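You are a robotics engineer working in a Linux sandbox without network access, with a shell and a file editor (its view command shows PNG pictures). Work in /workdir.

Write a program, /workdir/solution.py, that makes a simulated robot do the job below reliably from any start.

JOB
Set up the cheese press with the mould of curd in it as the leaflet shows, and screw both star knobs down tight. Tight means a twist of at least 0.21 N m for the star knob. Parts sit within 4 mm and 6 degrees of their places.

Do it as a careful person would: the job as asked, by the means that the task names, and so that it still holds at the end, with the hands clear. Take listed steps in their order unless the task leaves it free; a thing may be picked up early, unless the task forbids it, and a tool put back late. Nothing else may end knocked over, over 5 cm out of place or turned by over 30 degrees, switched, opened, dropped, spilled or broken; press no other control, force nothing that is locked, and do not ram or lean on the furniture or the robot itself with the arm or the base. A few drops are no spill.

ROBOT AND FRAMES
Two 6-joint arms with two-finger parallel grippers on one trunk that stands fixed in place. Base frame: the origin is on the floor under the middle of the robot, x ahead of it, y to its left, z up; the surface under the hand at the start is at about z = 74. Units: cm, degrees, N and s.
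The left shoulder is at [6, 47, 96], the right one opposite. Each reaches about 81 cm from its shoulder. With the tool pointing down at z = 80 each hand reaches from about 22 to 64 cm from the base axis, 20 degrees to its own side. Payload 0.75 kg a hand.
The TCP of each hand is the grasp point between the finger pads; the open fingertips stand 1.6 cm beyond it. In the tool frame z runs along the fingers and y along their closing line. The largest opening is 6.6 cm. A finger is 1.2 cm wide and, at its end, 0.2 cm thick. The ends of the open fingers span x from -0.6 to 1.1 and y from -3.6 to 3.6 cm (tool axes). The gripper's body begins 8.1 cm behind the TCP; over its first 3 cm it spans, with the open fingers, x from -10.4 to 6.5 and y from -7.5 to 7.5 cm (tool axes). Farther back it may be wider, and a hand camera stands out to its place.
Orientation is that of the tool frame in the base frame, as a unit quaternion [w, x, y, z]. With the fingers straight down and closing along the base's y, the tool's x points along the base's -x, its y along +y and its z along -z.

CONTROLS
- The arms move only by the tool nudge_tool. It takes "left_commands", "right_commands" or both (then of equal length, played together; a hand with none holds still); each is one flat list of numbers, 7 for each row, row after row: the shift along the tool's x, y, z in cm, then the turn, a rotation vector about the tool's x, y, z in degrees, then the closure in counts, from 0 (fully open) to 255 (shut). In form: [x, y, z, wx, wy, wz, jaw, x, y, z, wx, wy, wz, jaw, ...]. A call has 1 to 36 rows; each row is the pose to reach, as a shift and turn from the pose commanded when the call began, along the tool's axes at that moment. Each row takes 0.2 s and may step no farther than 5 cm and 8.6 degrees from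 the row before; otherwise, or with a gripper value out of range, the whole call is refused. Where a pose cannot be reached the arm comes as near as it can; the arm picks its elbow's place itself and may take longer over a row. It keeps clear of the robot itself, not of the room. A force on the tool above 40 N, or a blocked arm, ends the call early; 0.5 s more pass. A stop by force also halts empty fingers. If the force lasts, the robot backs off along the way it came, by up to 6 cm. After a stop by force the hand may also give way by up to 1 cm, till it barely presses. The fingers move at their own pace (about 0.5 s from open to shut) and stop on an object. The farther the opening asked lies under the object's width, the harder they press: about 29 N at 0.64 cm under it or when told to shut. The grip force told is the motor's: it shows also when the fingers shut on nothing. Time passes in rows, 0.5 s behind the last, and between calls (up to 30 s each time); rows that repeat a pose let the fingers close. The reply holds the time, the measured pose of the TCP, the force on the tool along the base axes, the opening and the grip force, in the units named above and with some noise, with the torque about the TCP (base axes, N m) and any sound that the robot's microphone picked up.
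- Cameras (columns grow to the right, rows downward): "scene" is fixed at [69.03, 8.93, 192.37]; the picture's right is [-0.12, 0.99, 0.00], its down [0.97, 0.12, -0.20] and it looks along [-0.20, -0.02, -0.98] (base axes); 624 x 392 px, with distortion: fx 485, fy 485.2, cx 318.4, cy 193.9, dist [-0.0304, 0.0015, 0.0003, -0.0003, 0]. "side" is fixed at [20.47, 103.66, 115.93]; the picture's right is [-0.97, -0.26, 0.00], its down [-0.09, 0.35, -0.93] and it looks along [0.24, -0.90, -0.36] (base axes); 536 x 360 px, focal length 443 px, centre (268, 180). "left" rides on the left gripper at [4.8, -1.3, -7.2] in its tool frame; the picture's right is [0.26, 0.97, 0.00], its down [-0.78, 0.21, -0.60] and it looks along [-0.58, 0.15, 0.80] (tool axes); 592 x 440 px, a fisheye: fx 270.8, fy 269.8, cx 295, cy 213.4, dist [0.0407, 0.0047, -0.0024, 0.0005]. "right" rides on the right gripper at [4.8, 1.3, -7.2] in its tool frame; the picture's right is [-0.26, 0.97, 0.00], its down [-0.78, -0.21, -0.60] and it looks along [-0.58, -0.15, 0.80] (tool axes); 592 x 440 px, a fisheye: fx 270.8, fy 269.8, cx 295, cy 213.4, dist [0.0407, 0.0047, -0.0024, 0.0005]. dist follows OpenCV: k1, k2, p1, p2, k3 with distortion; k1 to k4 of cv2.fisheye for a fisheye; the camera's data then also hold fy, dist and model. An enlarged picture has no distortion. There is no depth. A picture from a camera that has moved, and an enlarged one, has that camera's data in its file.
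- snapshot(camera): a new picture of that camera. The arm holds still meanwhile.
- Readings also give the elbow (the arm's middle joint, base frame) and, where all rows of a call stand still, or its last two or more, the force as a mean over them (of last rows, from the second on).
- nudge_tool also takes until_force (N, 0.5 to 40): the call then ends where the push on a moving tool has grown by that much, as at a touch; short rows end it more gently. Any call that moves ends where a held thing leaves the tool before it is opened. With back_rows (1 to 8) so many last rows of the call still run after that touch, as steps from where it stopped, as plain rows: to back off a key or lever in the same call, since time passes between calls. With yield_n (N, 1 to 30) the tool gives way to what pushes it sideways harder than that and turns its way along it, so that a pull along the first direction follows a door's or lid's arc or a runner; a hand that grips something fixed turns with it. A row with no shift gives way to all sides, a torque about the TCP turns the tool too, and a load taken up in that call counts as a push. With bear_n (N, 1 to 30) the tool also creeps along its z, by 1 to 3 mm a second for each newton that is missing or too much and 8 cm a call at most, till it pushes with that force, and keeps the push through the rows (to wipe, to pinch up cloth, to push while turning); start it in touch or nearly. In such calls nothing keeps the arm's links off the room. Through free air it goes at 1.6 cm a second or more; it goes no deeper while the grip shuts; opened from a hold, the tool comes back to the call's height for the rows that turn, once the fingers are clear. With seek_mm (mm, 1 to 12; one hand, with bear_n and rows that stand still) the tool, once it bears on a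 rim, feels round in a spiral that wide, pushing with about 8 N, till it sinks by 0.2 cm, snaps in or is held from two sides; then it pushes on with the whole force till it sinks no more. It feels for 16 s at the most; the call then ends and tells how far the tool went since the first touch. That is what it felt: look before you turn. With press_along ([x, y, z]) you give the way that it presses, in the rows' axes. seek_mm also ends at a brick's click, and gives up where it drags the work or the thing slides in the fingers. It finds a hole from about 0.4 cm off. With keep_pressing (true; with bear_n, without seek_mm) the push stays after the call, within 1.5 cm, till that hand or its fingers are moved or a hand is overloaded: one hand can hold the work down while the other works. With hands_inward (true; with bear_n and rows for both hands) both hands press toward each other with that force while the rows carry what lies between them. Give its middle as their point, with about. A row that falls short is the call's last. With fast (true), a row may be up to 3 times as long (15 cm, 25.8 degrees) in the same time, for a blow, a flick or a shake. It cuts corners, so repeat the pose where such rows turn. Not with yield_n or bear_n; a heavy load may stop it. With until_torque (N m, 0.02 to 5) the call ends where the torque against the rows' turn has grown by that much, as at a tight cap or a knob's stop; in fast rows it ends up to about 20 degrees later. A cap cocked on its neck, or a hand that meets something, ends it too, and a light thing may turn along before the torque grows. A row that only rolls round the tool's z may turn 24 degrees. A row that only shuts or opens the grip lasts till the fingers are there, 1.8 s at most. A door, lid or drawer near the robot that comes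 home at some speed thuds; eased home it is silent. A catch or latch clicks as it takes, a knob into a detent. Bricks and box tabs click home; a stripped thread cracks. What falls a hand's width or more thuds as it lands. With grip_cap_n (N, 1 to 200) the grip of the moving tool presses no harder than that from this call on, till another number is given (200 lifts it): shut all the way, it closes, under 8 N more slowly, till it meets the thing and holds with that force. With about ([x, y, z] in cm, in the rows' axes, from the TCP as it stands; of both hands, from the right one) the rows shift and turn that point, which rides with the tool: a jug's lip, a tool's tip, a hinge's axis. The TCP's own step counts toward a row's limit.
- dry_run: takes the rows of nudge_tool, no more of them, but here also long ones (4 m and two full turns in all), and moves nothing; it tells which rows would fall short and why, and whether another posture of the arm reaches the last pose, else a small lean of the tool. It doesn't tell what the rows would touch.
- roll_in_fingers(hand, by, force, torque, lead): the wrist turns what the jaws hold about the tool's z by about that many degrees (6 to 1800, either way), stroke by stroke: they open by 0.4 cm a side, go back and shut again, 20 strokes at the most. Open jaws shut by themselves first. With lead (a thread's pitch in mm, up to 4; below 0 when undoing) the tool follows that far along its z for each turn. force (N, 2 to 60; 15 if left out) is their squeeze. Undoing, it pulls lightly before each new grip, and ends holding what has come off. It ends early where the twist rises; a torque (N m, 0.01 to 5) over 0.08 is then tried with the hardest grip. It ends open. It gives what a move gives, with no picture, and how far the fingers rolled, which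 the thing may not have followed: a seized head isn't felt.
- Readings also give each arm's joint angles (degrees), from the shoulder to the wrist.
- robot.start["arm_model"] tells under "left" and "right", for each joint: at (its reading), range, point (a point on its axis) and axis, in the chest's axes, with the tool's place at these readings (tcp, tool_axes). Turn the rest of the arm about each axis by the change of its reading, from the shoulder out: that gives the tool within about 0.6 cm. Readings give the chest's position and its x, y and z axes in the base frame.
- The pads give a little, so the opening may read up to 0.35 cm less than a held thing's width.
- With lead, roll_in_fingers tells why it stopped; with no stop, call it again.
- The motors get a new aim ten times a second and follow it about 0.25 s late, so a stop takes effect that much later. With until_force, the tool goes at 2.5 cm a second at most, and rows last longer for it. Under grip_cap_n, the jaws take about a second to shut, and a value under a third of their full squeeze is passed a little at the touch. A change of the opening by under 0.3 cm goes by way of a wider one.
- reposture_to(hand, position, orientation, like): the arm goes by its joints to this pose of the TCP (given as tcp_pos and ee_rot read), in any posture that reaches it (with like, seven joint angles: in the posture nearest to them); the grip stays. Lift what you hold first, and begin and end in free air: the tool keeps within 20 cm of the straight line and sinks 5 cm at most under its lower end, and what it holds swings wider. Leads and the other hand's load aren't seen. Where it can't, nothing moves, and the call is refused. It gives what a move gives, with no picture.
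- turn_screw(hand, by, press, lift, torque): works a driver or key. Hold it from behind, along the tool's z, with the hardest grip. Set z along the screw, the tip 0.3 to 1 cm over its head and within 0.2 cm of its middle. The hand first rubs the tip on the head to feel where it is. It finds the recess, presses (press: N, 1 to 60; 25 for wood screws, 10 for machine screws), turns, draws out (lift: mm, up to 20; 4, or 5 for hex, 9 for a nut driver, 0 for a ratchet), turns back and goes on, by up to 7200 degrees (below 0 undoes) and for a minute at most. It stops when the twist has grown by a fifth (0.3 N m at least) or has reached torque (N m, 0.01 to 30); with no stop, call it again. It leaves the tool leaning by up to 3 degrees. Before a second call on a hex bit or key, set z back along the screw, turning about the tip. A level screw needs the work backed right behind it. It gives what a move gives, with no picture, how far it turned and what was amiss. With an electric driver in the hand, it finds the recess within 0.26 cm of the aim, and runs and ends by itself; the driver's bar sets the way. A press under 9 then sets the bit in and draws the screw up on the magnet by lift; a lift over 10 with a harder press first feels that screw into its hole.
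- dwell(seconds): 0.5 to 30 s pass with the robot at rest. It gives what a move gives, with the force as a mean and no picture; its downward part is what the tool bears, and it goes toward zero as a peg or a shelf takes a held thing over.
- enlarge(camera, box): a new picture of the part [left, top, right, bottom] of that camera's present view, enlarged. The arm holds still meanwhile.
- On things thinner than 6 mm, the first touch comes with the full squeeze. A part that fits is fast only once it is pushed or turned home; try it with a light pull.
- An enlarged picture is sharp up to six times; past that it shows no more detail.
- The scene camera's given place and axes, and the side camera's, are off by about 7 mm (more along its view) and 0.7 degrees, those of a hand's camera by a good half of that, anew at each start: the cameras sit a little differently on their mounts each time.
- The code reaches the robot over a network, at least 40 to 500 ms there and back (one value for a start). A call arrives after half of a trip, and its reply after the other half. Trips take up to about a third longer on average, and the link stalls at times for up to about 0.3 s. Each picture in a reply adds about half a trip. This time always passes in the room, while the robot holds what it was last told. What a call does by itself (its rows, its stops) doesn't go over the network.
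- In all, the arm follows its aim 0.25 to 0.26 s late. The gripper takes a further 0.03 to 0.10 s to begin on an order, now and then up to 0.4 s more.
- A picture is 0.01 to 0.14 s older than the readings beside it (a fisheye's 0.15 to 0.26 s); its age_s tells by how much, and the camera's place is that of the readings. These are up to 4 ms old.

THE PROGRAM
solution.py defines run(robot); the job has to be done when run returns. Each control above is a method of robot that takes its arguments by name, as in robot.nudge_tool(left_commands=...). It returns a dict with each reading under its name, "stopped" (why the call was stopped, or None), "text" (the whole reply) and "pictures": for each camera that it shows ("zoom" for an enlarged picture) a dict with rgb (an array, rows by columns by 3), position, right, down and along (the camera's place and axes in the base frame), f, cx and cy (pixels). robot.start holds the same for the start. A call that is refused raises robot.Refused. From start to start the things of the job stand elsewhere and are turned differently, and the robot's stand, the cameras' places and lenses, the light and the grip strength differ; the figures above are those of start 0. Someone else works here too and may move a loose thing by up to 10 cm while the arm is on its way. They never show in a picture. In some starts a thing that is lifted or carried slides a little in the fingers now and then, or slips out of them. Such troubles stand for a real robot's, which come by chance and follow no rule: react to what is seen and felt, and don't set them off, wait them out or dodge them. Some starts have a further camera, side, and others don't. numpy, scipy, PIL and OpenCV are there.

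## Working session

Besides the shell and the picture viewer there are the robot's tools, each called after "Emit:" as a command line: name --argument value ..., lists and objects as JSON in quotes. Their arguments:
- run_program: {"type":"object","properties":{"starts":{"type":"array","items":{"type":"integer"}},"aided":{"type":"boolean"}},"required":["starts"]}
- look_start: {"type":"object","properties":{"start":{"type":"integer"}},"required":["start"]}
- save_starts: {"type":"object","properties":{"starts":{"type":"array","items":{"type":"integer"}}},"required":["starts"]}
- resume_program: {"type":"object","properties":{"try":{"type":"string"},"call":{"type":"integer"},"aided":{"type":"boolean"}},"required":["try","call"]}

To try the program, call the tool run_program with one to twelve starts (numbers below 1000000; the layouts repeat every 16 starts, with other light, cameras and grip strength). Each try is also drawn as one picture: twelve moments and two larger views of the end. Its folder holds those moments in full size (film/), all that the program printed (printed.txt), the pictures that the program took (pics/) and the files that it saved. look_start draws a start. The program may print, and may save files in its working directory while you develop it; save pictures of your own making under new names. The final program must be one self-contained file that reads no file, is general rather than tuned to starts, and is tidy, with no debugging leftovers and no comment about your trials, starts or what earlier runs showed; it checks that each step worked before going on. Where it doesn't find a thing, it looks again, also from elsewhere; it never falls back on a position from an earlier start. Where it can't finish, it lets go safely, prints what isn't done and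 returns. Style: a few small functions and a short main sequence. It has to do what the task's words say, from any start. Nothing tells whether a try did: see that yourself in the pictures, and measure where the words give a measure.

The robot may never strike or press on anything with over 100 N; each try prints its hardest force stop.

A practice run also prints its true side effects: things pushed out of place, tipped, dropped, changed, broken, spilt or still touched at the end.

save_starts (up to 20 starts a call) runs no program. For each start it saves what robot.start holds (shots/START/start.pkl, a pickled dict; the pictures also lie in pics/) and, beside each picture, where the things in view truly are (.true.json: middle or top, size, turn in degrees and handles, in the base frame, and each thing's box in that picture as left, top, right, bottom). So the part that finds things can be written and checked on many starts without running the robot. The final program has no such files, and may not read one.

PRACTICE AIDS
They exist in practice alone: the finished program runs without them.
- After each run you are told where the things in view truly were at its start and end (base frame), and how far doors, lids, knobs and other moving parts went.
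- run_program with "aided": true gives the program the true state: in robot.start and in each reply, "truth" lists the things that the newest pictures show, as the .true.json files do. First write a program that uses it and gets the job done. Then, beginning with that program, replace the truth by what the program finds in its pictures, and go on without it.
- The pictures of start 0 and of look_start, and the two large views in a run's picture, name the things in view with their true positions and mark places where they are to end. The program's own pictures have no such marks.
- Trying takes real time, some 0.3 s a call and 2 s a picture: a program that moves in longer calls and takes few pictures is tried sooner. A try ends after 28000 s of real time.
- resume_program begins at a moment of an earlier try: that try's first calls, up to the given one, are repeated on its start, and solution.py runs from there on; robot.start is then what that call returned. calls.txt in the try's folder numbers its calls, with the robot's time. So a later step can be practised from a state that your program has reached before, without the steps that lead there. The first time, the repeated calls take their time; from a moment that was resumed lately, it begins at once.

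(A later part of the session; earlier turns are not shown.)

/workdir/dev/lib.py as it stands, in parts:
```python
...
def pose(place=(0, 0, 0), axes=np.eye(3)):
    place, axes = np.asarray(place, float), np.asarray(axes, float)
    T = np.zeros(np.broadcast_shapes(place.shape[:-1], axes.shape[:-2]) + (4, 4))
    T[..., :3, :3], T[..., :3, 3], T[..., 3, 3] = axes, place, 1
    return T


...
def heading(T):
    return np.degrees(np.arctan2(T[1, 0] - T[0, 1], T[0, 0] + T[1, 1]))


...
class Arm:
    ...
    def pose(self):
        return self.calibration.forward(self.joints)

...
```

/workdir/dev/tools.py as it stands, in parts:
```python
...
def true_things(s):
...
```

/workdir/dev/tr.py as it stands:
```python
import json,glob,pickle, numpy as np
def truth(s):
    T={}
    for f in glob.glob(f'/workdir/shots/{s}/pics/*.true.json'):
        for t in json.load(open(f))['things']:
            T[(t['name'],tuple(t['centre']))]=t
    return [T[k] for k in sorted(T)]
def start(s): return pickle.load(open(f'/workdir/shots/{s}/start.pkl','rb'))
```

```bash
cd /workdir && cat dev/rec.py dev/x_a.py dev/x_c.py dev/show.sh dev/build.py dev/t_plan.py dev/fits.py
```

```text
import pickle, time, traceback
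np.set_printoptions(precision=2,suppress=True,linewidth=200)
LOG=[]; OUT=open('log.txt','w'); CALLS=[0]
def note(*a): print('%3d'%CALLS[0],*[round(float(x),2) if isinstance(x,(float,np.floating)) else x for x in a],file=OUT,flush=True)
class Rec:
    def __init__(s,robot): s.r=robot; s.start=robot.start; s.Refused=robot.Refused; s.keep('start',{},robot.start)
    def keep(s,n,k,r):
        d={a:b for a,b in r.items() if a not in('pictures','arm_model')}
        d['pictures']={c:{a:b for a,b in p.items() if a!='rgb'} for c,p in r.get('pictures',{}).items()}
        LOG.append((n,k,d))
    def __getattr__(s,n):
        def f(**k):
            t=time.time(); r=getattr(s.r,n)(**k); CALLS[0]+=1; r['wall']=time.time()-t; s.keep(n,k,r)
            if r.get('stopped'): note('STOPPED',n,r['stopped'])
            for l in r.get('text','').splitlines():
                if 'sound' in l or 'short' in l or 'heard' in l: note('TEXT',l[:200])
            return r
        return f
def spy(owner,name,after):
    f=owner[name] if isinstance(owner,dict) else getattr(owner,name)
    def g(*a,**k):
        r=f(*a,**k); after(r,*a,**k); return r
    owner.__setitem__(name,g) if isinstance(owner,dict) else setattr(owner,name,g)
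SHAPES={id(k.shape):n for n,k in KINDS.items()}; FITS=[]
def _fit(r,s,bodies,spread,frame,views,others=()):
    n=SHAPES.get(id(bodies[0][0]),'fingers')
    if len(views)<6 or n=='base':
        note('  fit',n,'match',s.match,'n',s.count,'moved',between(frame,s.change@frame),'sd',np.sqrt(np.diag(s.covariance)))
        FITS.append((CALLS[0],n,bodies[0][1],s.pose,[v.pose for v in views]))
spy(Fit,'__init__',_fit)
_add=Calibration.add
def add(s,j,T,noise):
    m=between(s.forward(j),T); _add(s,j,T,noise); note('  calib miss',m,'left',between(s.forward(j),T),'noise',noise[[0,3]])
Calibration.add=add
spy(TableMap,'locate',lambda r,s,v,rough: r is None and note('  locate failed',rough))
spy(Arm,'settle',lambda r,s,goal,point=np.eye(4),**k: note('  settled',s.miss(goal,point)))
spy(Arm,'move',lambda r,s,goal,*a,**k: note('  moved',s.miss(goal,s.load[1] if s.load else np.eye(4)),'F',s.reply[s.side+'_contact_force']))
spy(Arm,'open_to',lambda r,s,w,**k: note('  jaw',w,'->',s.width,s.grip))
spy(Room,'survey',lambda r,s,*a: note('survey',' '.join('%s(%.1f,%.1f,%.1f,%.0f)'%(t.name.split()[-1][:4],*t.pose[:3,3],heading(t.pose)) for t in s.things)))
def checkpoint(room,tag=''):
    state=dict(things=[(t.name,t.pose,t.seated) for t in room.things],scene=room.scene.pose,
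               arms=[{k:v for k,v in vars(a).items() if k not in('robot','load','calibration','linkage','reply')}|{'cal':{k:v for k,v in vars(a.calibration).items() if k!='linkage'},'shoulder':a.linkage.shoulder,'load':a.load and (room.things.index(a.load[0]),a.load[1])} for a in room.arms])
    pickle.dump(state,open('state%d.pkl'%CALLS[0],'wb')); note('CHECKPOINT',CALLS[0],tag)
    if not getattr(room,'saved',0): room.saved=1; pickle.dump((np.float16(room.map.grain),vars(room.scene)),open('map.pkl','wb'))
def restore(robot,folder,call):
    state=pickle.load(open(f'/workdir/runs/{folder}/state{call}.pkl','rb')); grain,scene=pickle.load(open(f'/workdir/runs/{folder}/map.pkl','rb'))
    CALLS[0]=call; room=Room.__new__(Room); room.robot=robot; room.map=TableMap.__new__(TableMap); room.map.grain=np.float32(grain)
    room.scene=View.__new__(View); vars(room.scene).update(scene); room.things=[]; room.arms=[]
    for n,T,seated in state['things']: t=Thing(KINDS[n],T); t.seated=seated; room.things.append(t)
    room.base=room.things[0]
    for d in state['arms']:
        a=Arm.__new__(Arm); a.robot=robot; a.linkage=Linkage(d.pop('shoulder')); a.calibration=Calibration(a.linkage); vars(a.calibration).update(d.pop('cal')); vars(a).update(d)
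        if a.load: a.load=(room.things[a.load[0]],a.load[1])
        room.arms.append(a)
    return room
def run(robot):
    robot=Rec(robot)
    try: main(robot)
    except Exception: note(traceback.format_exc()); print(traceback.format_exc()[-300:])
    finally: pickle.dump((LOG,FITS),open('log.pkl','wb')); note('cpu',time.process_time())
def tell(name):
    note('TRUTH',[(t['centre'],t['yaw'],t['tilt']) for t in LOG[-1][2].get('truth',[]) if name in t['name']])
SEATS=[('spring',17.75,4.75),('washer',20.95,1.55),('star knob',22.5,0)]
def main(robot):
    room=restore(robot,'014_start0',264)
    [t for t in room.named('spring') if t.seated][0].pose=room.base.pose@shift(-10,0,17.75); room.named('cross bar')[0].pose=room.base.pose@shift(0,0,15.75); room.survey()
    for n,z,entry in SEATS[1:]:
        goal=room.base.pose@shift(-10,0,z)
        p=min((Plan(a,t,goal,entry+2.5,room.things,32*(n=='star knob')) for a in room.arms[1:] for t in room.named(n)),key=lambda p:p.cost); t=p.thing
        note('PLAN',n,p.arm.side,p.lean,p.cost,as_step(p.grip)[:3])
        rel=inv(room.base.pose)@p.goal
        pick(room,p); tell(n); checkpoint(room,'picked')
        if n=='star knob': break
        put(room,p,lambda:room.base.pose@rel,entry); note('RESULT',between(room.base.pose@rel,t.pose)); tell(n); t.pose=room.base.pose@rel; checkpoint(room,'put')
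    arm=p.arm
    aim=lambda h,a=32: shift(z=h)@room.base.pose@rel@turn('z',a)@inv(arm.load[1])
    room.travel(arm,aim(2.5)); room.measure_grip(arm,room.look(arm,True))
    arm.move(aim(.6),.4); arm.settle(aim(.6),arm.load[1],height=.3); room.measure_grip(arm,room.look(arm,True)); tell(n); arm.settle(aim(.6),arm.load[1],height=.3)
    note('REL',rel.tolist()); checkpoint(room,'over rod')
    arm.move(aim(-.8),.2,free=False); room.measure_grip(arm,room.look(arm,True)); tell(n); checkpoint(room,'on rod')
    arm.follow(arm.calibration.inverse(aim(-.9,np.linspace(32,-32,33))),.6,free=False); note('turned',arm.miss(aim(-.9,-32),arm.load[1]),arm.reply['right_moment'],arm.reply['right_contact_force'])
    room.measure_grip(arm,room.look(arm,True)); tell(n); checkpoint(room,'turned')
def main(robot):
    room=restore(robot,'015_start0',345); arm=room.arms[1]; knob,grip=arm.load
    rel=shift(-10,0,0)@turn('z',-15); z=22.05
    aim=lambda z,a: room.base.pose@rel@shift(z=z)@turn('z',a)@inv(grip)
    rel=shift(-10,0,0)@turn('z',15)
    note('start miss',arm.miss(aim(z,-32),grip))
    arm.load=None
    for k in range(45):
        arm.open_to(4.4)
        arm.follow(arm.calibration.inverse(aim(z,np.linspace(-32,28,31))),.9); m0=arm.miss(aim(z,28),grip)
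        if norm(m0[:2])>.15 or abs(m0[2])>.25: arm.settle(aim(z,28),grip,level=.15)
        arm.open_to(0); w=arm.width; M0=arm.reply['right_moment']
        arm.follow(arm.calibration.inverse(aim(z-.03,np.linspace(28,-32,31))),.6,free=False,rest=2)
        note('STROKE',k,w,arm.width,'miss',arm.miss(aim(z,-32),grip),'M',M0[2],arm.reply['right_moment'],'F',arm.reply['right_contact_force'])
        if k%3==2:
            robot.snapshot(camera='right'); t=[t for t in LOG[-1][2]['truth'] if 'knob' in t['name'] and t['centre'][2]>90]
            if t: z=t[0]['centre'][2]-1.15-74; note('KNOB',t[0]['centre'],t[0]['yaw'],t[0]['tilt'],[(u['name'][-4:],u['foot_top_z']) for u in LOG[-1][2]['truth'] if u['centre'][2]>89])
            checkpoint(room,str(z))
#!/bin/bash
# show.sh [run folder] [extra grep -v patterns]
d=${1:-$(ls -d /workdir/runs/* | tail -1)}; shift
grep -v -e 'calib miss' -e 'fit base' "$@" $d/log.txt | sed 's/  */ /g; s/ sd \[.*//; s/\[ /[/g; s/ \]/]/g' | cut -c1-170
import glob,sys
src=''.join(open(f).read() for f in sorted(glob.glob('/workdir/src/*.py')))
open('/workdir/dev/lib.py','w').write(src)
if len(sys.argv)>1:
    tail=''.join(open('/workdir/dev/'+a).read() for a in sys.argv[1:] if a!='-')
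    open('/workdir/solution.py','w').write(src.rstrip('\n')+'\n'+('\n\n'+tail if tail else ''))
from tools import *
class Fake:
    def __init__(s,st): s.start=st
SEATS=[('whey pan',2.9,3.5),('draining grid',3.2,4.5),('mould',3.9,5),('follower',9.0,4),('pressing block',9.7,5),('cross bar',15.3,9),('spring',17.3,7),('washer',20.5,3.5),('star knob',21,3)]
def layout(s):
    things=[t for t in true_things(s)]
    names=[t.name for t in things]
    return things
if __name__=='__main__':
  for s in (map(int,sys.argv[1:]) if len(sys.argv)>1 else range(16)):
    r=Fake(start(s)); arms=[Arm(r,k) for k in('left','right')]; things=layout(s); base=[t for t in things if t.name=='base'][0]; out=[]; t0=time.time()
    for n,z,rise in SEATS:
        c=[t for t in things if t.name==n]
        for t,x in zip(c,[0] if len(c)==1 else (-10,10)):
            goal=base.pose@shift(x,0,z)
            ps=[Plan(a,t,goal,rise,things,32*(n=='star knob')) for a in arms]; p=min(ps,key=lambda p:p.cost)
            if np.isfinite(p.cost): out.append('%s:%s%d/%d'%(n.split()[-1][:4],p.arm.side[0],p.lean,p.cost))
            else:
                ok=[]
                for a in arms:
                    u=Thing(t.kind,goal); q=Plan(a,u,goal,rise,[v for v in things if v is not t],32*(n=='star knob')); 
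                    v=Plan(a,t,t.pose,6,things)
                    ok.append(a.side[0]+(str(v.lean) if np.isfinite(v.cost) else '-')+'>'+(str(q.lean) if np.isfinite(q.cost) else '-'))
                out.append('%s:!!%s'%(n.split()[-1][:4],','.join(ok)))
            t.pose=goal
    print(s,'%.0fs'%(time.time()-t0),' '.join(out),flush=True)
"""fits.py RUN name [first last]: overlays of the logged fits"""
from tools import *
def picmap(folder,LOG):
    num=lambda f:int(f.split('/')[-1].split('_')[0])
    pics=sorted(glob.glob(f'/workdir/runs/{folder}/pics/*.png'),key=num)
    last=int(open(f'/workdir/runs/{folder}/log.txt').read().splitlines()[-1].split()[0]); off=last-len(LOG)+1
    calls=[i+off for i,(n,k,r) in enumerate(LOG) if n in('snapshot','enlarge')]
    return dict(zip(calls[::-1],pics[::-1]))
def overlays(folder,name,lo=0,hi=9999,size=330,both=True):
    LOG,FITS=pickle.load(open(f'/workdir/runs/{folder}/log.pkl','rb')); ims=[];labs=[]
    P=picmap(folder,LOG)
    for c,n,T0,T1,vs in FITS:
        if n==name and lo<=c<=hi:
            f=P[max(k for k in P if k<=c)]; v=load(f); v.pose=vs[0]
            ims.append(overlay(v,[(KINDS[n].shape,T0,(0,255,0))]*both+[(KINDS[n].shape,T1)],size=size)); labs.append(c)
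    return ims,labs
if __name__=='__main__':
    ims,labs=overlays(sys.argv[1],sys.argv[2],*map(int,sys.argv[3:5])); mont(ims,min(len(ims),5),330,330,labels=labs)
```

View /workdir/start0/pics/000_scene.png

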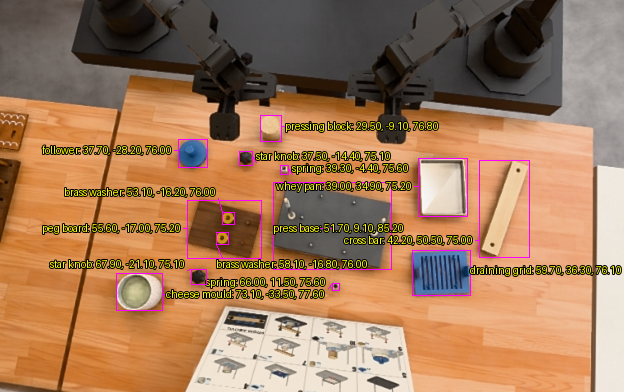

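```bash
cd /workdir && ls data/parts data/hand | head -80; cat dev/tools.py; cat dev/mont.py; ls runs/016_start0 runs/016_start0/pics | head -60
```

```text
data/hand:
calls.txt
film
film.png
log.pkl
pics
printed.txt
solution.py

data/parts:
calls.txt
film
film.png
log.pkl
pics
printed.txt
solution.py
import json,glob,pickle,time,sys
sys.path.insert(0,'/workdir/dev')
from lib import *
from mont import mont
from tr import truth,start
from scipy.spatial import cKDTree
np.set_printoptions(precision=3,suppress=True,linewidth=170)
def load(path):
    if not path.endswith('.png'): path=sorted(glob.glob(path+'*.png'))[0]
    p=json.load(open(path[:-4]+'.json')); p['rgb']=cv2.imread(path)[...,::-1].copy(); return View(p)
def reading(r,side):
    q=r[side+'_ee_rot']; return pose(r[side+'_tcp_pos'],Rotation.from_quat([*q[1:],q[0]]).as_matrix())
def overlay(view,items,others=(),gamma=0.7,crop=True,scale=None,size=600):
    im=(255*(view.rgb[...,::-1]/255.)**gamma).astype(np.uint8); P=[]
    for sh,T,*c in items:
        p,t=visible_edges([(sh,T)],view,[o for o in others if o[0] is not sh],2000); P.append((view.project(p),c[0] if c else (0,0,255)))
    b=np.array([0,0,*view.size]); A=np.concatenate([p for p,_ in P])
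    if crop and len(A):
        m=0.12*np.ptp(A,axis=0).max()+6; b=np.clip(np.r_[A.min(0)-m,A.max(0)+m],0,np.tile(view.size,2)).astype(int)
    s=size/max(b[2]-b[0],b[3]-b[1]); im=cv2.resize(im[b[1]:b[3],b[0]:b[2]],None,fx=s,fy=s,interpolation=cv2.INTER_CUBIC)
    for p,c in P:
        for u in ((p-b[:2]+.5)*s-.5): cv2.circle(im,tuple(int(v*16) for v in u),20,c,-1,cv2.LINE_AA,4)
    return im
def raw_edges(sh,T,view):
    eye=view.pose[:3,3]; p=carry(T,sh.edges[:,:3]); t=sh.edges[:,3:6]@T[:3,:3].T
    return p+sh.edges[:,6:]*unit(np.cross(t,p-eye)),t
def tune(make,params,sd,cases,spread,rounds=(3,2,1,1),others=lambda c:()):
    """cases: dicts with views,T. Joint fit of the dimensions and the poses."""
    names=list(params); x0=np.array([params[n] for n in names],float); x=x0.copy(); sd=np.array([sd.get(n,sd['*']) for n in names])
    basis=np.diag(spread)[np.nonzero(spread)]; K=len(basis)
    for c in cases: c['u']=np.zeros(K); c['T0']=c['T'].copy()
    for wide in rounds:
        sh=make(**dict(zip(names,x))); shs=[make(**dict(zip(names,x+0.004*e))) for e in np.eye(len(x))]
        N=np.diag(1/sd**2); g=(x0-x)/sd**2; blocks=[]; ms=[]
        for c in cases:
            A=[];B=[];R=[];W=[]
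            for v in c['views']:
                p,t=visible_edges([(sh,c['T'])],v,others(c),2000)
                if len(p)<4: continue
                px=v.project(p); al=unit(v.project(p+.01*t)-px); ac=al[:,::-1]*[1,-1]
                depth=np.median(norm(p-v.pose[:3,3],axis=1))/v.focal[0]
                want=max(.8,.012/depth)*wide
                e=np.eye(4); e[:3,3]=v.pose[:3,0]*want*depth*.01*20
                step=want; st,sl=edge_profiles(v,p,t,[np.eye(4)],1.0,want*depth)
                sc,ne=edge_peaks(st); j=(sc[:,17:24]*np.exp(-.5*(np.arange(-3,4)/2.5)**2)).argmax(1)+17; r=np.arange(len(p))
                res=ne[r,j]*step; w=sc[r,j]*np.exp(-.5*(ne[r,j]/2.)**2)/step**2; ms.append(sc[:,20].mean())
                def d(s,T):
                    q,tt=raw_edges(s,T,v); i=cKDTree(np.c_[q,.3*abs(tt)]).query(np.c_[p,.3*abs(t)])[1]
                    q=q[i]+tt[i]*((p-q[i])*tt[i]).sum(1,keepdims=True); return np.clip(((v.project(q)-px)*ac).sum(1),-.02/depth,.02/depth)
                A.append(np.array([d(s,c['T'])/.004 for s in shs]).T)
                B.append(np.array([((v.project(carry(c['T0']@motion((c['u']+1e-3*e)@basis)@inv(c['T']),p))-px)*ac).sum(1)/1e-3 for e in np.eye(K)]).T); R.append(res); W.append(w)
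            if not A: blocks.append(None); continue
            A,B,R,W=map(np.concatenate,(A,B,R,W)); C=inv(B.T@(B*W[:,None])+np.eye(K)); AB=A.T@(B*W[:,None]); gb=B.T@(W*R)-c['u']
            N+=A.T@(A*W[:,None])-AB@C@AB.T; g+=A.T@(W*R)-AB@C@gb; blocks.append((C,AB,gb))
        dx=np.linalg.solve(N,g); x=x+dx
        for c,b in zip(cases,blocks):
            if b: c['u']=c['u']+b[0]@(b[2]-b[1].T@dx); c['T']=c['T0']@motion(c['u']@basis)
    print('match %.2f'%np.mean(ms),' '.join('%s=%.3f(%.3f)'%(n,v,s) for n,v,s in zip(names,x,np.sqrt(np.diag(inv(N))))))
    return dict(zip(names,x))

NAMES={'press base':'base','cheese mould':'mould','brass washer':'washer'}
def true_things(s):
    out=[]
    for t in truth(s):
        n=NAMES.get(t['name'],t['name'])
        if n in KINDS:
            T=shift(*t['centre'][:2],round(t['centre'][2]-t['size'][2]/2,1))@turn('z',t['yaw']); T[2,3]=74 if T[2,3]<74.2 else T[2,3]
            out.append(Thing(KINDS[n],T@turn('z',90)@shift(-9.65) if n=='leaflet' else T))
    return out
import cv2, numpy as np, sys, glob
def mont(ims,cols,w=420,h=None,out='/tmp/a.png',labels=None):
    h=h or w; T=[]
    for k,im in enumerate(ims):
        if isinstance(im,str): im=cv2.imread(im)
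        s=min(w/im.shape[1],h/im.shape[0]); im=cv2.resize(im,None,fx=s,fy=s,interpolation=cv2.INTER_AREA if s<1 else cv2.INTER_CUBIC)
        o=np.zeros((h,w,3),np.uint8); o[:im.shape[0],:im.shape[1]]=im[:h,:w]
        if labels: cv2.putText(o,str(labels[k]),(4,16),0,.55,(0,255,0),2)
        T.append(o)
    while len(T)%cols: T.append(np.zeros((h,w,3),np.uint8))
    cv2.imwrite(out,np.vstack([np.hstack(T[i:i+cols]) for i in range(0,len(T),cols)]))
if __name__=='__main__':
    d=sys.argv[1]; cols=int(sys.argv[2]); w,h=map(int,sys.argv[3].split('x')); ns=sys.argv[4:]
    fs=[sorted(glob.glob(f'/workdir/{d if "/" in d else "runs/"+d}/pics/{int(n):03d}_*.png'))[0] for n in ns]
    mont(fs,cols,w,h,labels=ns)
runs/016_start0:
calls.txt
film
film.png
log.pkl
log.txt
map.pkl
pics
printed.txt
solution.py
state358.pkl
state371.pkl
state384.pkl
state397.pkl
state411.pkl
state424.pkl
state437.pkl
state450.pkl
state463.pkl
state476.pkl
state489.pkl
state502.pkl
state515.pkl
state528.pkl
state541.pkl

runs/016_start0/pics:
391_zoom.json
391_zoom.png
405_right.json
405_right.png
419_right.json
419_right.png
433_right.json
433_right.png
447_right.json
447_right.png
462_right.json
462_right.png
476_right.json
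476_right.png
489_right.json
489_right.png
503_right.json
503_right.png
517_right.json
517_right.png
531_right.json
531_right.png
544_right.json
544_right.png
558_right.json
558_right.png
572_right.json
572_right.png
585_right.json
585_right.png
599_right.json
599_right.png
```

```bash
cd /workdir && dev/show.sh runs/016_start0 -e jaw | tail -70
```

```text
371 KNOB [50.8, -0.9, 97.1] 101.0 0 [(' bar', [89.6, 91.8]), ('ring', [91.6, 94.8]), ('sher', [94.8, 95.3]), ('knob', [95.9, 98.2])]
371 CHECKPOINT 371 21.94999999999999
375 STROKE 6 3.17 3.17 miss [-0.08 -0.07 0.04 -0.06 -0.07 -0.12] M 0.0 [0.15, 0.02, 0.07] F [-7.3, -9.7, -1.9]
379 STROKE 7 3.15 3.15 miss [-0.11 -0.07 -0.09 -0.2 0.11 -0.12] M -0.01 [0.13, 0.07, 0.12] F [-3.9, -5.8, -1.6]
383 STROKE 8 3.15 3.15 miss [-0.1 -0.04 0.04 -0.01 0.34 -0.1] M -0.06 [0.11, 0.07, 0.14] F [-4.6, -8.1, -0.7]
384 KNOB [50.8, -0.9, 97.0] -79.0 0 [(' bar', [89.6, 91.8]), ('ring', [91.6, 94.8]), ('sher', [94.8, 95.3]), ('knob', [95.8, 98.1])]
384 CHECKPOINT 384 21.849999999999994
388 STROKE 9 3.16 3.16 miss [-0.1 -0.08 0.05 0.11 0.22 -0.19] M 0.0 [0.09, -0.2, 0.13] F [-3.8, -7.2, -2.1]
392 STROKE 10 3.14 3.14 miss [-0.08 -0.05 0.01 0.05 0.15 0.06] M -0.04 [0.29, -0.04, 0.12] F [-5.5, -9.7, -2.4]
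396 STROKE 11 3.15 3.15 miss [-0.13 -0.04 0.06 0.01 0.25 -0.44] M -0.02 [0.11, -0.01, 0.11] F [-1.4, -5.2, -3.8]
397 KNOB [50.8, -0.9, 96.9] 101.0 0 [(' bar', [89.6, 91.8]), ('ring', [91.6, 94.8]), ('sher', [94.8, 95.3]), ('knob', [95.8, 98.1])]
397 CHECKPOINT 397 21.75
400 moved [0.05 -0.01 -0.13 -0.04 -0.05 0.09] F [1.2, 1.3, -1.9]
400 settled [0.06 -0.02 -0.13 -0.04 -0.05 0.09]
402 STROKE 12 3.13 3.13 miss [-0.09 -0.05 -0.13 -0.18 0.23 -0.41] M 0.0 [0.13, -0.08, 0.13] F [-4.0, -7.7, 0.5]
406 STROKE 13 3.16 3.16 miss [-0.07 -0.04 0.01 0.06 -0.01 -0.37] M -0.07 [0.11, 0.03, 0.11] F [-4.2, -7.2, -2.7]
410 STROKE 14 3.15 3.15 miss [-0.03 -0.06 0.03 -0.17 0.22 -0.13] M -0.08 [0.13, -0.01, 0.11] F [-3.7, -8.1, 0.1]
411 KNOB [50.8, -0.9, 96.9] -77.0 0 [(' bar', [89.6, 91.8]), ('ring', [91.6, 94.8]), ('sher', [94.8, 95.3]), ('knob', [95.7, 98.0])]
411 CHECKPOINT 411 21.75
415 STROKE 15 3.13 3.11 miss [-0.06 -0.02 -0.09 -0.15 0.25 0.18] M -0.03 [0.24, 0.05, 0.1] F [-5.3, -9.7, -1.0]
419 STROKE 16 3.14 3.15 miss [-0.01 -0.11 0.01 -0.01 -0.14 0.03] M 0.0 [0.27, -0.09, 0.1] F [-5.6, -9.8, -2.2]
423 STROKE 17 3.14 3.13 miss [-0.14 -0.03 0.08 0.08 0.13 -0.23] M -0.05 [0.15, 0.05, 0.12] F [-4.1, -7.6, -0.7]
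424 KNOB [50.8, -0.9, 96.8] 103.0 0 [(' bar', [89.6, 91.8]), ('ring', [91.6, 94.8]), ('sher', [94.8, 95.3]), ('knob', [95.7, 98.0])]
424 CHECKPOINT 424 21.64999999999999
428 STROKE 18 3.12 3.12 miss [-0.11 -0.05 0.05 0.09 -0. -0.2] M -0.11 [0.18, -0.05, 0.11] F [-2.9, -7.6, -0.2]
432 STROKE 19 3.14 3.14 miss [-0.03 -0.1 -0.01 -0.07 0.11 -0.17] M -0.08 [0.24, -0.01, 0.1] F [-6.3, -10.0, -0.7]
436 STROKE 20 3.15 3.15 miss [-0.08 -0.07 0.03 0.04 0.07 0.14] M -0.01 [0.28, -0.1, 0.09] F [-4.0, -8.9, -1.2]
437 KNOB [50.8, -0.9, 96.7] -76.0 0 [(' bar', [89.6, 91.8]), ('ring', [91.6, 94.8]), ('sher', [94.8, 95.3]), ('knob', [95.6, 97.9])]
437 CHECKPOINT 437 21.549999999999997
441 STROKE 21 3.13 3.13 miss [-0.12 -0.06 0. 0.02 0.26 0.1] M 0.01 [0.23, -0.21, 0.13] F [-5.6, -8.0, -2.6]
445 STROKE 22 3.14 3.13 miss [-0.09 -0.05 -0. -0.17 0.48 -0.17] M -0.1 [0.12, 0.02, 0.12] F [-3.3, -7.4, 0.8]
449 STROKE 23 3.14 3.13 miss [-0.17 -0.05 0.02 -0.11 0.17 0.06] M -0.03 [0.24, 0.1, 0.14] F [-5.6, -8.6, -3.3]
450 KNOB [50.8, -0.9, 96.7] 104.0 0 [(' bar', [89.6, 91.8]), ('ring', [91.6, 94.8]), ('sher', [94.8, 95.3]), ('knob', [95.5, 97.8])]
450 CHECKPOINT 450 21.549999999999997
454 STROKE 24 3.14 3.1 miss [-0.12 -0.02 0.04 -0.14 0.15 0.01] M -0.05 [0.2, 0.09, 0.11] F [-4.6, -7.8, -3.2]
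458 STROKE 25 3.12 3.13 miss [-0.21 0. 0.04 -0.11 0.15 -0.15] M -0.06 [0.1, -0.05, 0.11] F [-3.9, -7.3, -2.4]
462 STROKE 26 3.13 3.13 miss [0.01 -0.04 0.07 -0.05 0.09 -0.14] M 0.03 [0.1, 0.04, 0.08] F [-6.0, -8.1, -3.1]
463 KNOB [50.8, -0.9, 96.6] -74.0 0 [(' bar', [89.6, 91.8]), ('ring', [91.6, 94.8]), ('sher', [94.8, 95.3]), ('knob', [95.5, 97.8])]
463 CHECKPOINT 463 21.44999999999999
467 STROKE 27 3.13 3.13 miss [-0.01 -0.05 0.08 -0.04 0.02 -0.01] M -0.06 [0.01, 0.19, 0.04] F [3.5, 2.4, -0.3]
471 STROKE 28 3.1 3.1 miss [-0.11 -0.03 0.07 -0.07 -0.04 0.13] M -0.03 [0.28, -0.07, 0.1] F [-4.5, -7.8, -3.5]
475 STROKE 29 3.14 3.14 miss [-0.06 -0. 0.07 -0.14 0.19 -0.34] M 0.02 [0.17, 0.01, 0.11] F [-3.9, -6.5, -3.2]
476 KNOB [50.8, -0.9, 96.6] 108.0 0 [(' bar', [89.6, 91.8]), ('ring', [91.6, 94.8]), ('sher', [94.8, 95.3]), ('knob', [95.4, 97.7])]
476 CHECKPOINT 476 21.44999999999999
480 STROKE 30 3.11 3.09 miss [-0.05 -0.04 -0.01 -0.32 0.25 0.24] M 0.03 [0.39, 0.04, 0.13] F [-3.8, -8.7, -3.3]
484 STROKE 31 3.1 3.08 miss [-0.12 -0.02 0.04 -0.27 0.25 -0.] M -0.02 [0.28, -0.06, 0.11] F [-3.5, -6.5, -2.6]
488 STROKE 32 3.06 3.06 miss [-0.11 -0.06 0.04 -0.23 0.25 -0.3] M -0.04 [0.19, -0.07, 0.16] F [-4.9, -7.7, -2.0]
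489 KNOB [50.8, -0.9, 96.5] -70.0 0 [(' bar', [89.6, 91.8]), ('ring', [91.6, 94.9]), ('sher', [94.8, 95.4]), ('knob', [95.4, 97.7])]
489 CHECKPOINT 489 21.349999999999994
493 STROKE 33 3.1 3.1 miss [-0.09 -0.05 -0.09 -0.09 0.42 -0.17] M -0.06 [0.19, 0.02, 0.11] F [-4.0, -7.9, -0.6]
497 STROKE 34 3.08 3.07 miss [-0.07 -0.1 -0.07 -0.12 0.22 -0.09] M 0.05 [0.15, 0.13, 0.11] F [-4.1, -6.3, -0.9]
501 STROKE 35 3.05 3.05 miss [-0.05 -0.07 -0.01 -0.25 0.32 -0.1] M 0.02 [0.13, 0.12, 0.12] F [-4.0, -7.7, -2.9]
502 KNOB [50.8, -0.9, 96.4] 111.0 0 [(' bar', [89.5, 91.9]), ('ring', [91.6, 94.8]), ('sher', [94.8, 95.3]), ('knob', [95.3, 97.6])]
502 CHECKPOINT 502 21.25
506 STROKE 36 3.09 3.09 miss [0.01 -0.06 0.1 0.07 -0.04 -0.14] M -0.03 [0.18, 0.04, 0.13] F [-4.4, -9.2, -2.7]
510 STROKE 37 3.11 3.11 miss [-0.14 -0.04 -0.11 -0.21 0.26 -0.08] M 0.0 [0.21, -0.04, 0.14] F [-5.1, -7.8, -2.8]
514 STROKE 38 3.12 3.11 miss [-0.01 -0.05 -0.02 -0.05 0.14 -0.18] M -0.02 [0.07, 0.09, 0.1] F [-6.2, -8.9, -0.7]
515 KNOB [50.8, -0.9, 96.4] -69.0 0 [(' bar', [89.5, 92.0]), ('ring', [91.5, 94.7]), ('sher', [94.7, 95.2]), ('knob', [95.2, 97.5])]
515 CHECKPOINT 515 21.25
519 STROKE 39 3.08 3.08 miss [-0.18 -0.05 0.08 -0.18 0.26 0.04] M -0.01 [0.28, 0.03, 0.14] F [-1.9, -5.8, -4.6]
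523 STROKE 40 3.08 3.08 miss [-0.09 0. -0.08 0.03 0.09 -0.21] M -0.04 [0.13, 0.08, 0.12] F [-3.3, -6.6, 0.4]
527 STROKE 41 3.07 3.07 miss [-0.04 -0.07 0. -0.1 0.32 -0.4] M -0.11 [0.11, 0.07, 0.11] F [-3.7, -8.1, -2.0]
528 KNOB [50.8, -0.9, 96.3] 112.0 0 [(' bar', [89.4, 92.2]), ('ring', [91.4, 94.7]), ('sher', [94.6, 95.2]), ('knob', [95.2, 97.5])]
528 CHECKPOINT 528 21.14999999999999
532 STROKE 42 3.09 3.1 miss [-0.15 0. -0.03 0.1 0.04 0.1] M -0.07 [0.15, -0.16, 0.11] F [-5.0, -9.3, -0.6]
536 STROKE 43 3.1 3.1 miss [-0.04 -0.03 0.01 -0.06 0.26 -0.1] M -0.05 [0.12, 0.1, 0.11] F [-2.7, -6.7, -1.4]
540 STROKE 44 3.08 3.08 miss [-0.11 -0.04 -0.08 -0.25 0.05 0.16] M -0.07 [0.22, 0.12, 0.06] F [-7.4, -10.8, -0.8]
541 KNOB [50.8, -0.9, 96.3] -68.0 0 [(' bar', [89.3, 92.3]), ('ring', [91.3, 94.6]), ('sher', [94.5, 95.1]), ('knob', [95.1, 97.4])]
541 CHECKPOINT 541 21.14999999999999
541 cpu 2.43
```

```bash
cd /workdir && ls data/parts/pics | head -60; ls data/sv0/pics | head -30; ls start0 start0/pics; cat start0/pics/000_scene.true.json 2>/dev/null | head -c 3000; cat shots/0/pics/000_scene.true.json | head -c 4000
```

```text
000_left.json
000_left.png
000_right.json
000_right.png
000_scene.json
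000_scene.png
000_side.json
000_side.png
006_zoom.json
006_zoom.png
007_zoom.json
007_zoom.png
008_zoom.json
008_zoom.png
009_zoom.json
009_zoom.png
010_zoom.json
010_zoom.png
017_right.json
017_right.png
018_zoom.json
018_zoom.png
021_right.json
021_right.png
022_zoom.json
022_zoom.png
026_right.json
026_right.png
027_zoom.json
027_zoom.png
030_right.json
030_right.png
031_zoom.json
031_zoom.png
035_right.json
035_right.png
036_zoom.json
036_zoom.png
039_right.json
039_right.png
040_zoom.json
040_zoom.png
044_right.json
044_right.png
045_zoom.json
045_zoom.png
048_right.json
048_right.png
049_zoom.json
049_zoom.png
053_right.json
053_right.png
054_zoom.json
054_zoom.png
058_right.json
058_right.png
059_zoom.json
059_zoom.png
062_right.json
062_right.png
000_left.json
000_left.png
000_right.json
000_right.png
000_scene.json
000_scene.png
000_side.json
000_side.png
009_zoom.json
009_zoom.png
010_zoom.json
010_zoom.png
011_zoom.json
011_zoom.png
012_zoom.json
012_zoom.png
013_zoom.json
013_zoom.png
start0:
pics

start0/pics:
000_left.json
000_left.png
000_right.json
000_right.png
000_scene.json
000_scene.png
000_side.json
000_side.png
{"time_s": 0.0, "things": [{"name": "press base", "centre": [51.7, 9.1, 85.2], "size": [26.0, 16.0, 22.5], "yaw": -95.0, "tilt": 0, "foot_top_z": [74.0, 96.5], "box": [273, 182, 391, 269]}, {"name": "whey pan", "centre": [39.0, 34.9, 75.2], "size": [14.0, 11.0, 2.4], "yaw": 7.0, "tilt": 0, "foot_top_z": [74.0, 76.4], "box": [418, 158, 467, 216]}, {"name": "draining grid", "centre": [59.7, 36.3, 76.1], "size": [13.1, 10.1, 4.2], "yaw": -81.0, "tilt": 0, "foot_top_z": [74.0, 78.2], "box": [412, 250, 470, 295]}, {"name": "cheese mould", "centre": [73.1, -33.5, 77.6], "size": [8.2, 8.2, 7.2], "yaw": -21.0, "tilt": 0, "foot_top_z": [74.0, 81.2], "box":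 [116, 273, 162, 310]}, {"name": "follower", "centre": [37.7, -28.2, 76.0], "size": [7.2, 7.2, 4.0], "yaw": -100.0, "tilt": 0, "foot_top_z": [74.0, 78.0], "box": [178, 139, 207, 167]}, {"name": "pressing block", "centre": [29.5, -9.1, 76.8], "size": [4.8, 4.8, 5.6], "yaw": -40.0, "tilt": 0, "foot_top_z": [74.0, 79.6], "box": [260, 115, 281, 141]}, {"name": "cross bar", "centre": [42.2, 50.5, 75.0], "size": [24.0, 4.0, 2.0], "yaw": -16.0, "tilt": 0, "foot_top_z": [74.0, 76.0], "box": [479, 160, 529, 257]}, {"name": "spring", "centre": [39.3, -4.4, 75.6], "size": [1.6, 1.6, 3.2], "yaw": -119.0, "tilt": 0, "foot_top_z": [74.0, 77.2], "box": [280, 165, 288, 174]}, {"name": "brass washer", "centre": [58.1, -16.8, 76.0], "size": [2.8, 2.8, 0.5], "yaw": -97.0, "tilt": 0, "foot_top_z": [75.8, 76.3], "box": [216, 232, 228, 244]}, {"name": "spring", "centre": [66.0, 11.5, 75.6], "size": [1.6, 1.6, 3.2], "yaw": -151.0, "tilt": 0, "foot_top_z": [74.0, 77.2], "box": [332, 283, 339, 290]}, {"name": "brass washer", "centre": [53.1, -16.2, 76.0], "size": [2.8, 2.8, 0.5], "yaw": -97.0, "tilt": 0, "foot_top_z": [75.8, 76.3], "box": [222, 212, 234, 224]}, {"name": "star knob", "centre": [67.9, -21.1, 75.1], "size": [3.3, 3.3, 2.3], "yaw": 33.0, "tilt": 0, "foot_top_z": [74.0, 76.3], "box": [191, 269, 206, 284]}, {"name": "star knob", "centre": [37.5, -14.4, 75.1], "size": [3.3, 3.3, 2.3], "yaw": 32.0, "tilt": 0, "foot_top_z": [74.0, 76.3], "box": [239, 151, 252, 165]}, {"name": "peg board", "centre": [55.6, -17.0, 75.2], "size": [11.0, 16.0, 2.4], "yaw": 173.0, "tilt": 0, "foot_top_z": [74.0, 76.4], "box": [187, 200, 261, 258]}]}
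```

```bash
cd /workdir && python3 dev/mont.py data/parts 3 560x400 6 7 8 9 10 && python3 -c "
import cv2
for n in (6,7,8,9,10):
    print(cv2.imread('data/parts/pics/%03d_zoom.png'%n).shape)"
```

```text
(388, 624, 3)
(388, 624, 3)
(388, 624, 3)
(388, 624, 3)
(388, 624, 3)
```

View /tmp/a.png

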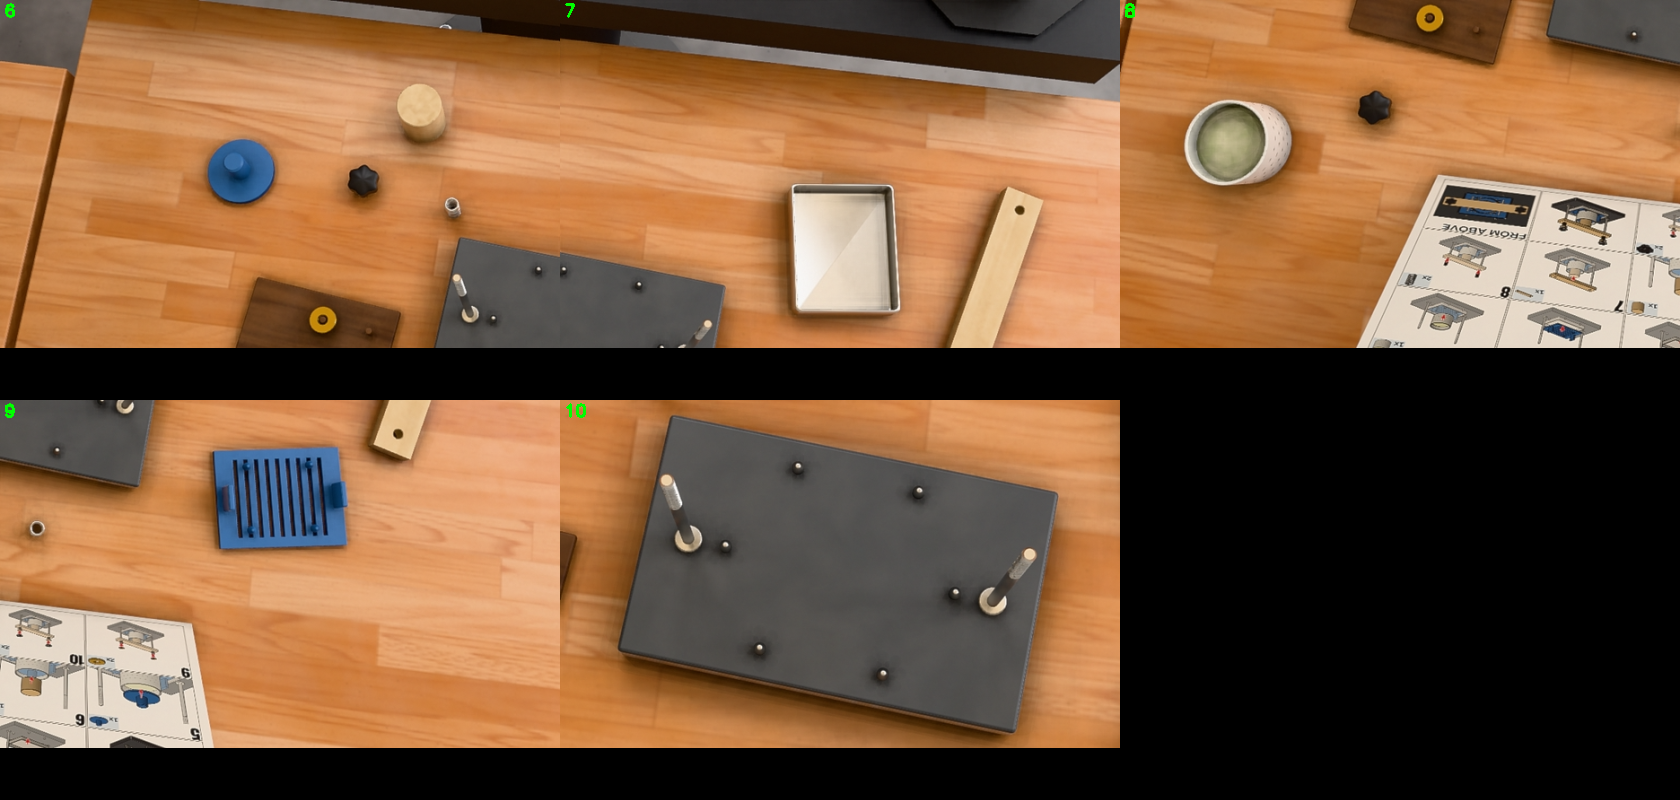

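```bash
cd /workdir && python3 - <<'E'
import sys; sys.path.insert(0,'dev')
from tools import *
s=start(0); print(s['arm_model']['left']['range'], s['arm_model']['left']['at'])
for k in range(16):
    T=true_things(k); print(k,' '.join('%s(%.0f,%.0f,%.0f)'%(t.name.split()[-1][:4],*t.pose[:2,3],heading(t.pose)) if t.kind.period>60 else '%s(%.0f,%.0f)'%(t.name.split()[-1][:4],*t.pose[:2,3]) for t in T))
E
```

```text
[[-175.0, 175.0], [-104.0, 70.0], [0.0, 0.0], [2.0, 178.0], [-175.0, 175.0], [-105.0, 126.0], [-175.0, 175.0]] [50.32, 8.21, 0.0, 84.28, -0.02, 88.27, 50.2]
0 wash(53,-16) wash(58,-17) moul(73,-34) bar(42,50,-16) grid(60,36,-81) foll(38,-28) boar(56,-17,173) base(52,9,-95) bloc(30,-9) spri(39,-4) spri(66,12) knob(38,-14) knob(68,-21) pan(39,35,7)
1 wash(54,-35) wash(58,-35) moul(32,-25) bar(46,39,-17) grid(64,22,-108) foll(21,-32) boar(56,-36,180) base(44,-6,5) bloc(67,-40) spri(34,-34) spri(56,-50) knob(45,-42) knob(59,-40) pan(42,18,-119)
2 wash(60,-44) wash(65,-44) moul(35,-26) bar(61,36,166) grid(57,21,-81) foll(42,-52) leaf(73,-14,-1) boar(62,-44,180) base(53,-9,-88) bloc(33,-13) spri(25,-34) spri(72,-41) knob(46,-27) knob(61,-32) pan(33,15,-100)
3 wash(57,-42) wash(62,-42) moul(43,-29) bar(52,31,-3) grid(69,17,-68) foll(31,-31) leaf(73,-19,-4) boar(60,-42,180) base(41,-12,-168) bloc(62,-57) spri(47,-51) spri(61,-5) knob(58,-30) knob(66,-20) pan(38,17,75)
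4 wash(61,-34) wash(66,-34) moul(48,-26) bar(47,36,29) grid(62,12,-93) foll(60,-58) base(41,-10,179) bloc(62,-2) spri(50,-44) spri(56,-24) knob(38,-33) knob(73,-49) pan(46,17,32)
5 wash(52,-43) wash(57,-42) moul(48,-28) bar(40,30,137) grid(62,20,-106) foll(40,-39) boar(55,-43,-170) base(44,-12,11) bloc(35,-29) spri(67,-25) spri(70,-43) knob(31,-46) knob(70,-49) pan(44,9,40)
6 wash(52,-45) wash(57,-45) moul(38,-29) bar(47,32,171) grid(56,14,-108) foll(31,-41) boar(54,-45,-180) base(42,-8,-18) bloc(50,-25) spri(42,-41) spri(59,-26) knob(68,-28) knob(77,-47) pan(39,14,-100)
7 wash(65,-41) wash(70,-40) moul(67,-14) bar(50,36,-169) grid(67,21,-88) foll(51,-44) boar(67,-41,-168) base(44,-5,-145) bloc(66,-2) spri(46,-37) spri(55,-30) knob(55,-25) knob(65,-28) pan(54,21,-94)
8 wash(62,-40) wash(67,-40) moul(52,-28) bar(64,43,44) grid(66,15,-99) foll(42,-51) boar(65,-41,-180) base(45,-3,89) bloc(68,-22) spri(60,-53) spri(61,-17) knob(42,-27) knob(61,-23) pan(50,20,-113)
9 wash(62,-32) wash(67,-32) moul(45,-19) bar(55,48,166) grid(63,-1,-124) foll(49,-32) base(41,2,81) bloc(67,-16) spri(39,-29) spri(66,-45) knob(67,-24) knob(74,-24) pan(61,24,-91)
10 wash(62,-37) wash(67,-37) moul(45,-24) bar(57,39,168) grid(64,24,-69) foll(68,-52) boar(64,-38,180) base(48,-3,-96) bloc(49,-38) spri(41,-35) spri(56,-25) knob(56,-42) knob(75,-30) pan(47,22,-80)
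11 wash(52,-22) wash(56,-21) moul(30,-12) bar(48,56,-7) grid(59,35,-82) foll(28,-28) boar(54,-22,-168) base(42,8,-21) bloc(67,-14) spri(40,-16) spri(70,-24) knob(45,-38) knob(46,-8) pan(37,36,29)
12 wash(52,-48) wash(58,-48) moul(51,-33) bar(57,29,3) grid(55,8,-79) foll(43,-47) boar(55,-48,172) base(41,-14,2) bloc(40,-58) spri(39,-39) spri(43,-30) knob(29,-31) knob(70,-52) pan(34,7,-21)
13 wash(55,-44) wash(60,-45) moul(46,-29) bar(64,34,-23) grid(66,15,-83) foll(79,-40) boar(58,-45,179) base(48,-8,14) bloc(32,-39) spri(48,-46) spri(54,-62) knob(59,-23) knob(61,-32) pan(47,19,-85)
14 wash(53,-26) wash(58,-26) moul(33,-2) bar(61,44,10) grid(52,30,-91) foll(30,-19) boar(55,-26,177) base(54,5,-86) bloc(56,-13) spri(47,-24) spri(65,-32) knob(48,-46) knob(72,-20) pan(35,19,-71)
15 wash(57,-22) wash(62,-22) moul(35,-6) bar(54,48,-6) grid(70,34,-18) foll(43,-30) boar(60,-22,-180) base(44,13,1) bloc(60,-1) spri(60,-34) spri(73,-29) knob(47,-14) knob(69,-22) pan(38,33,120)
```

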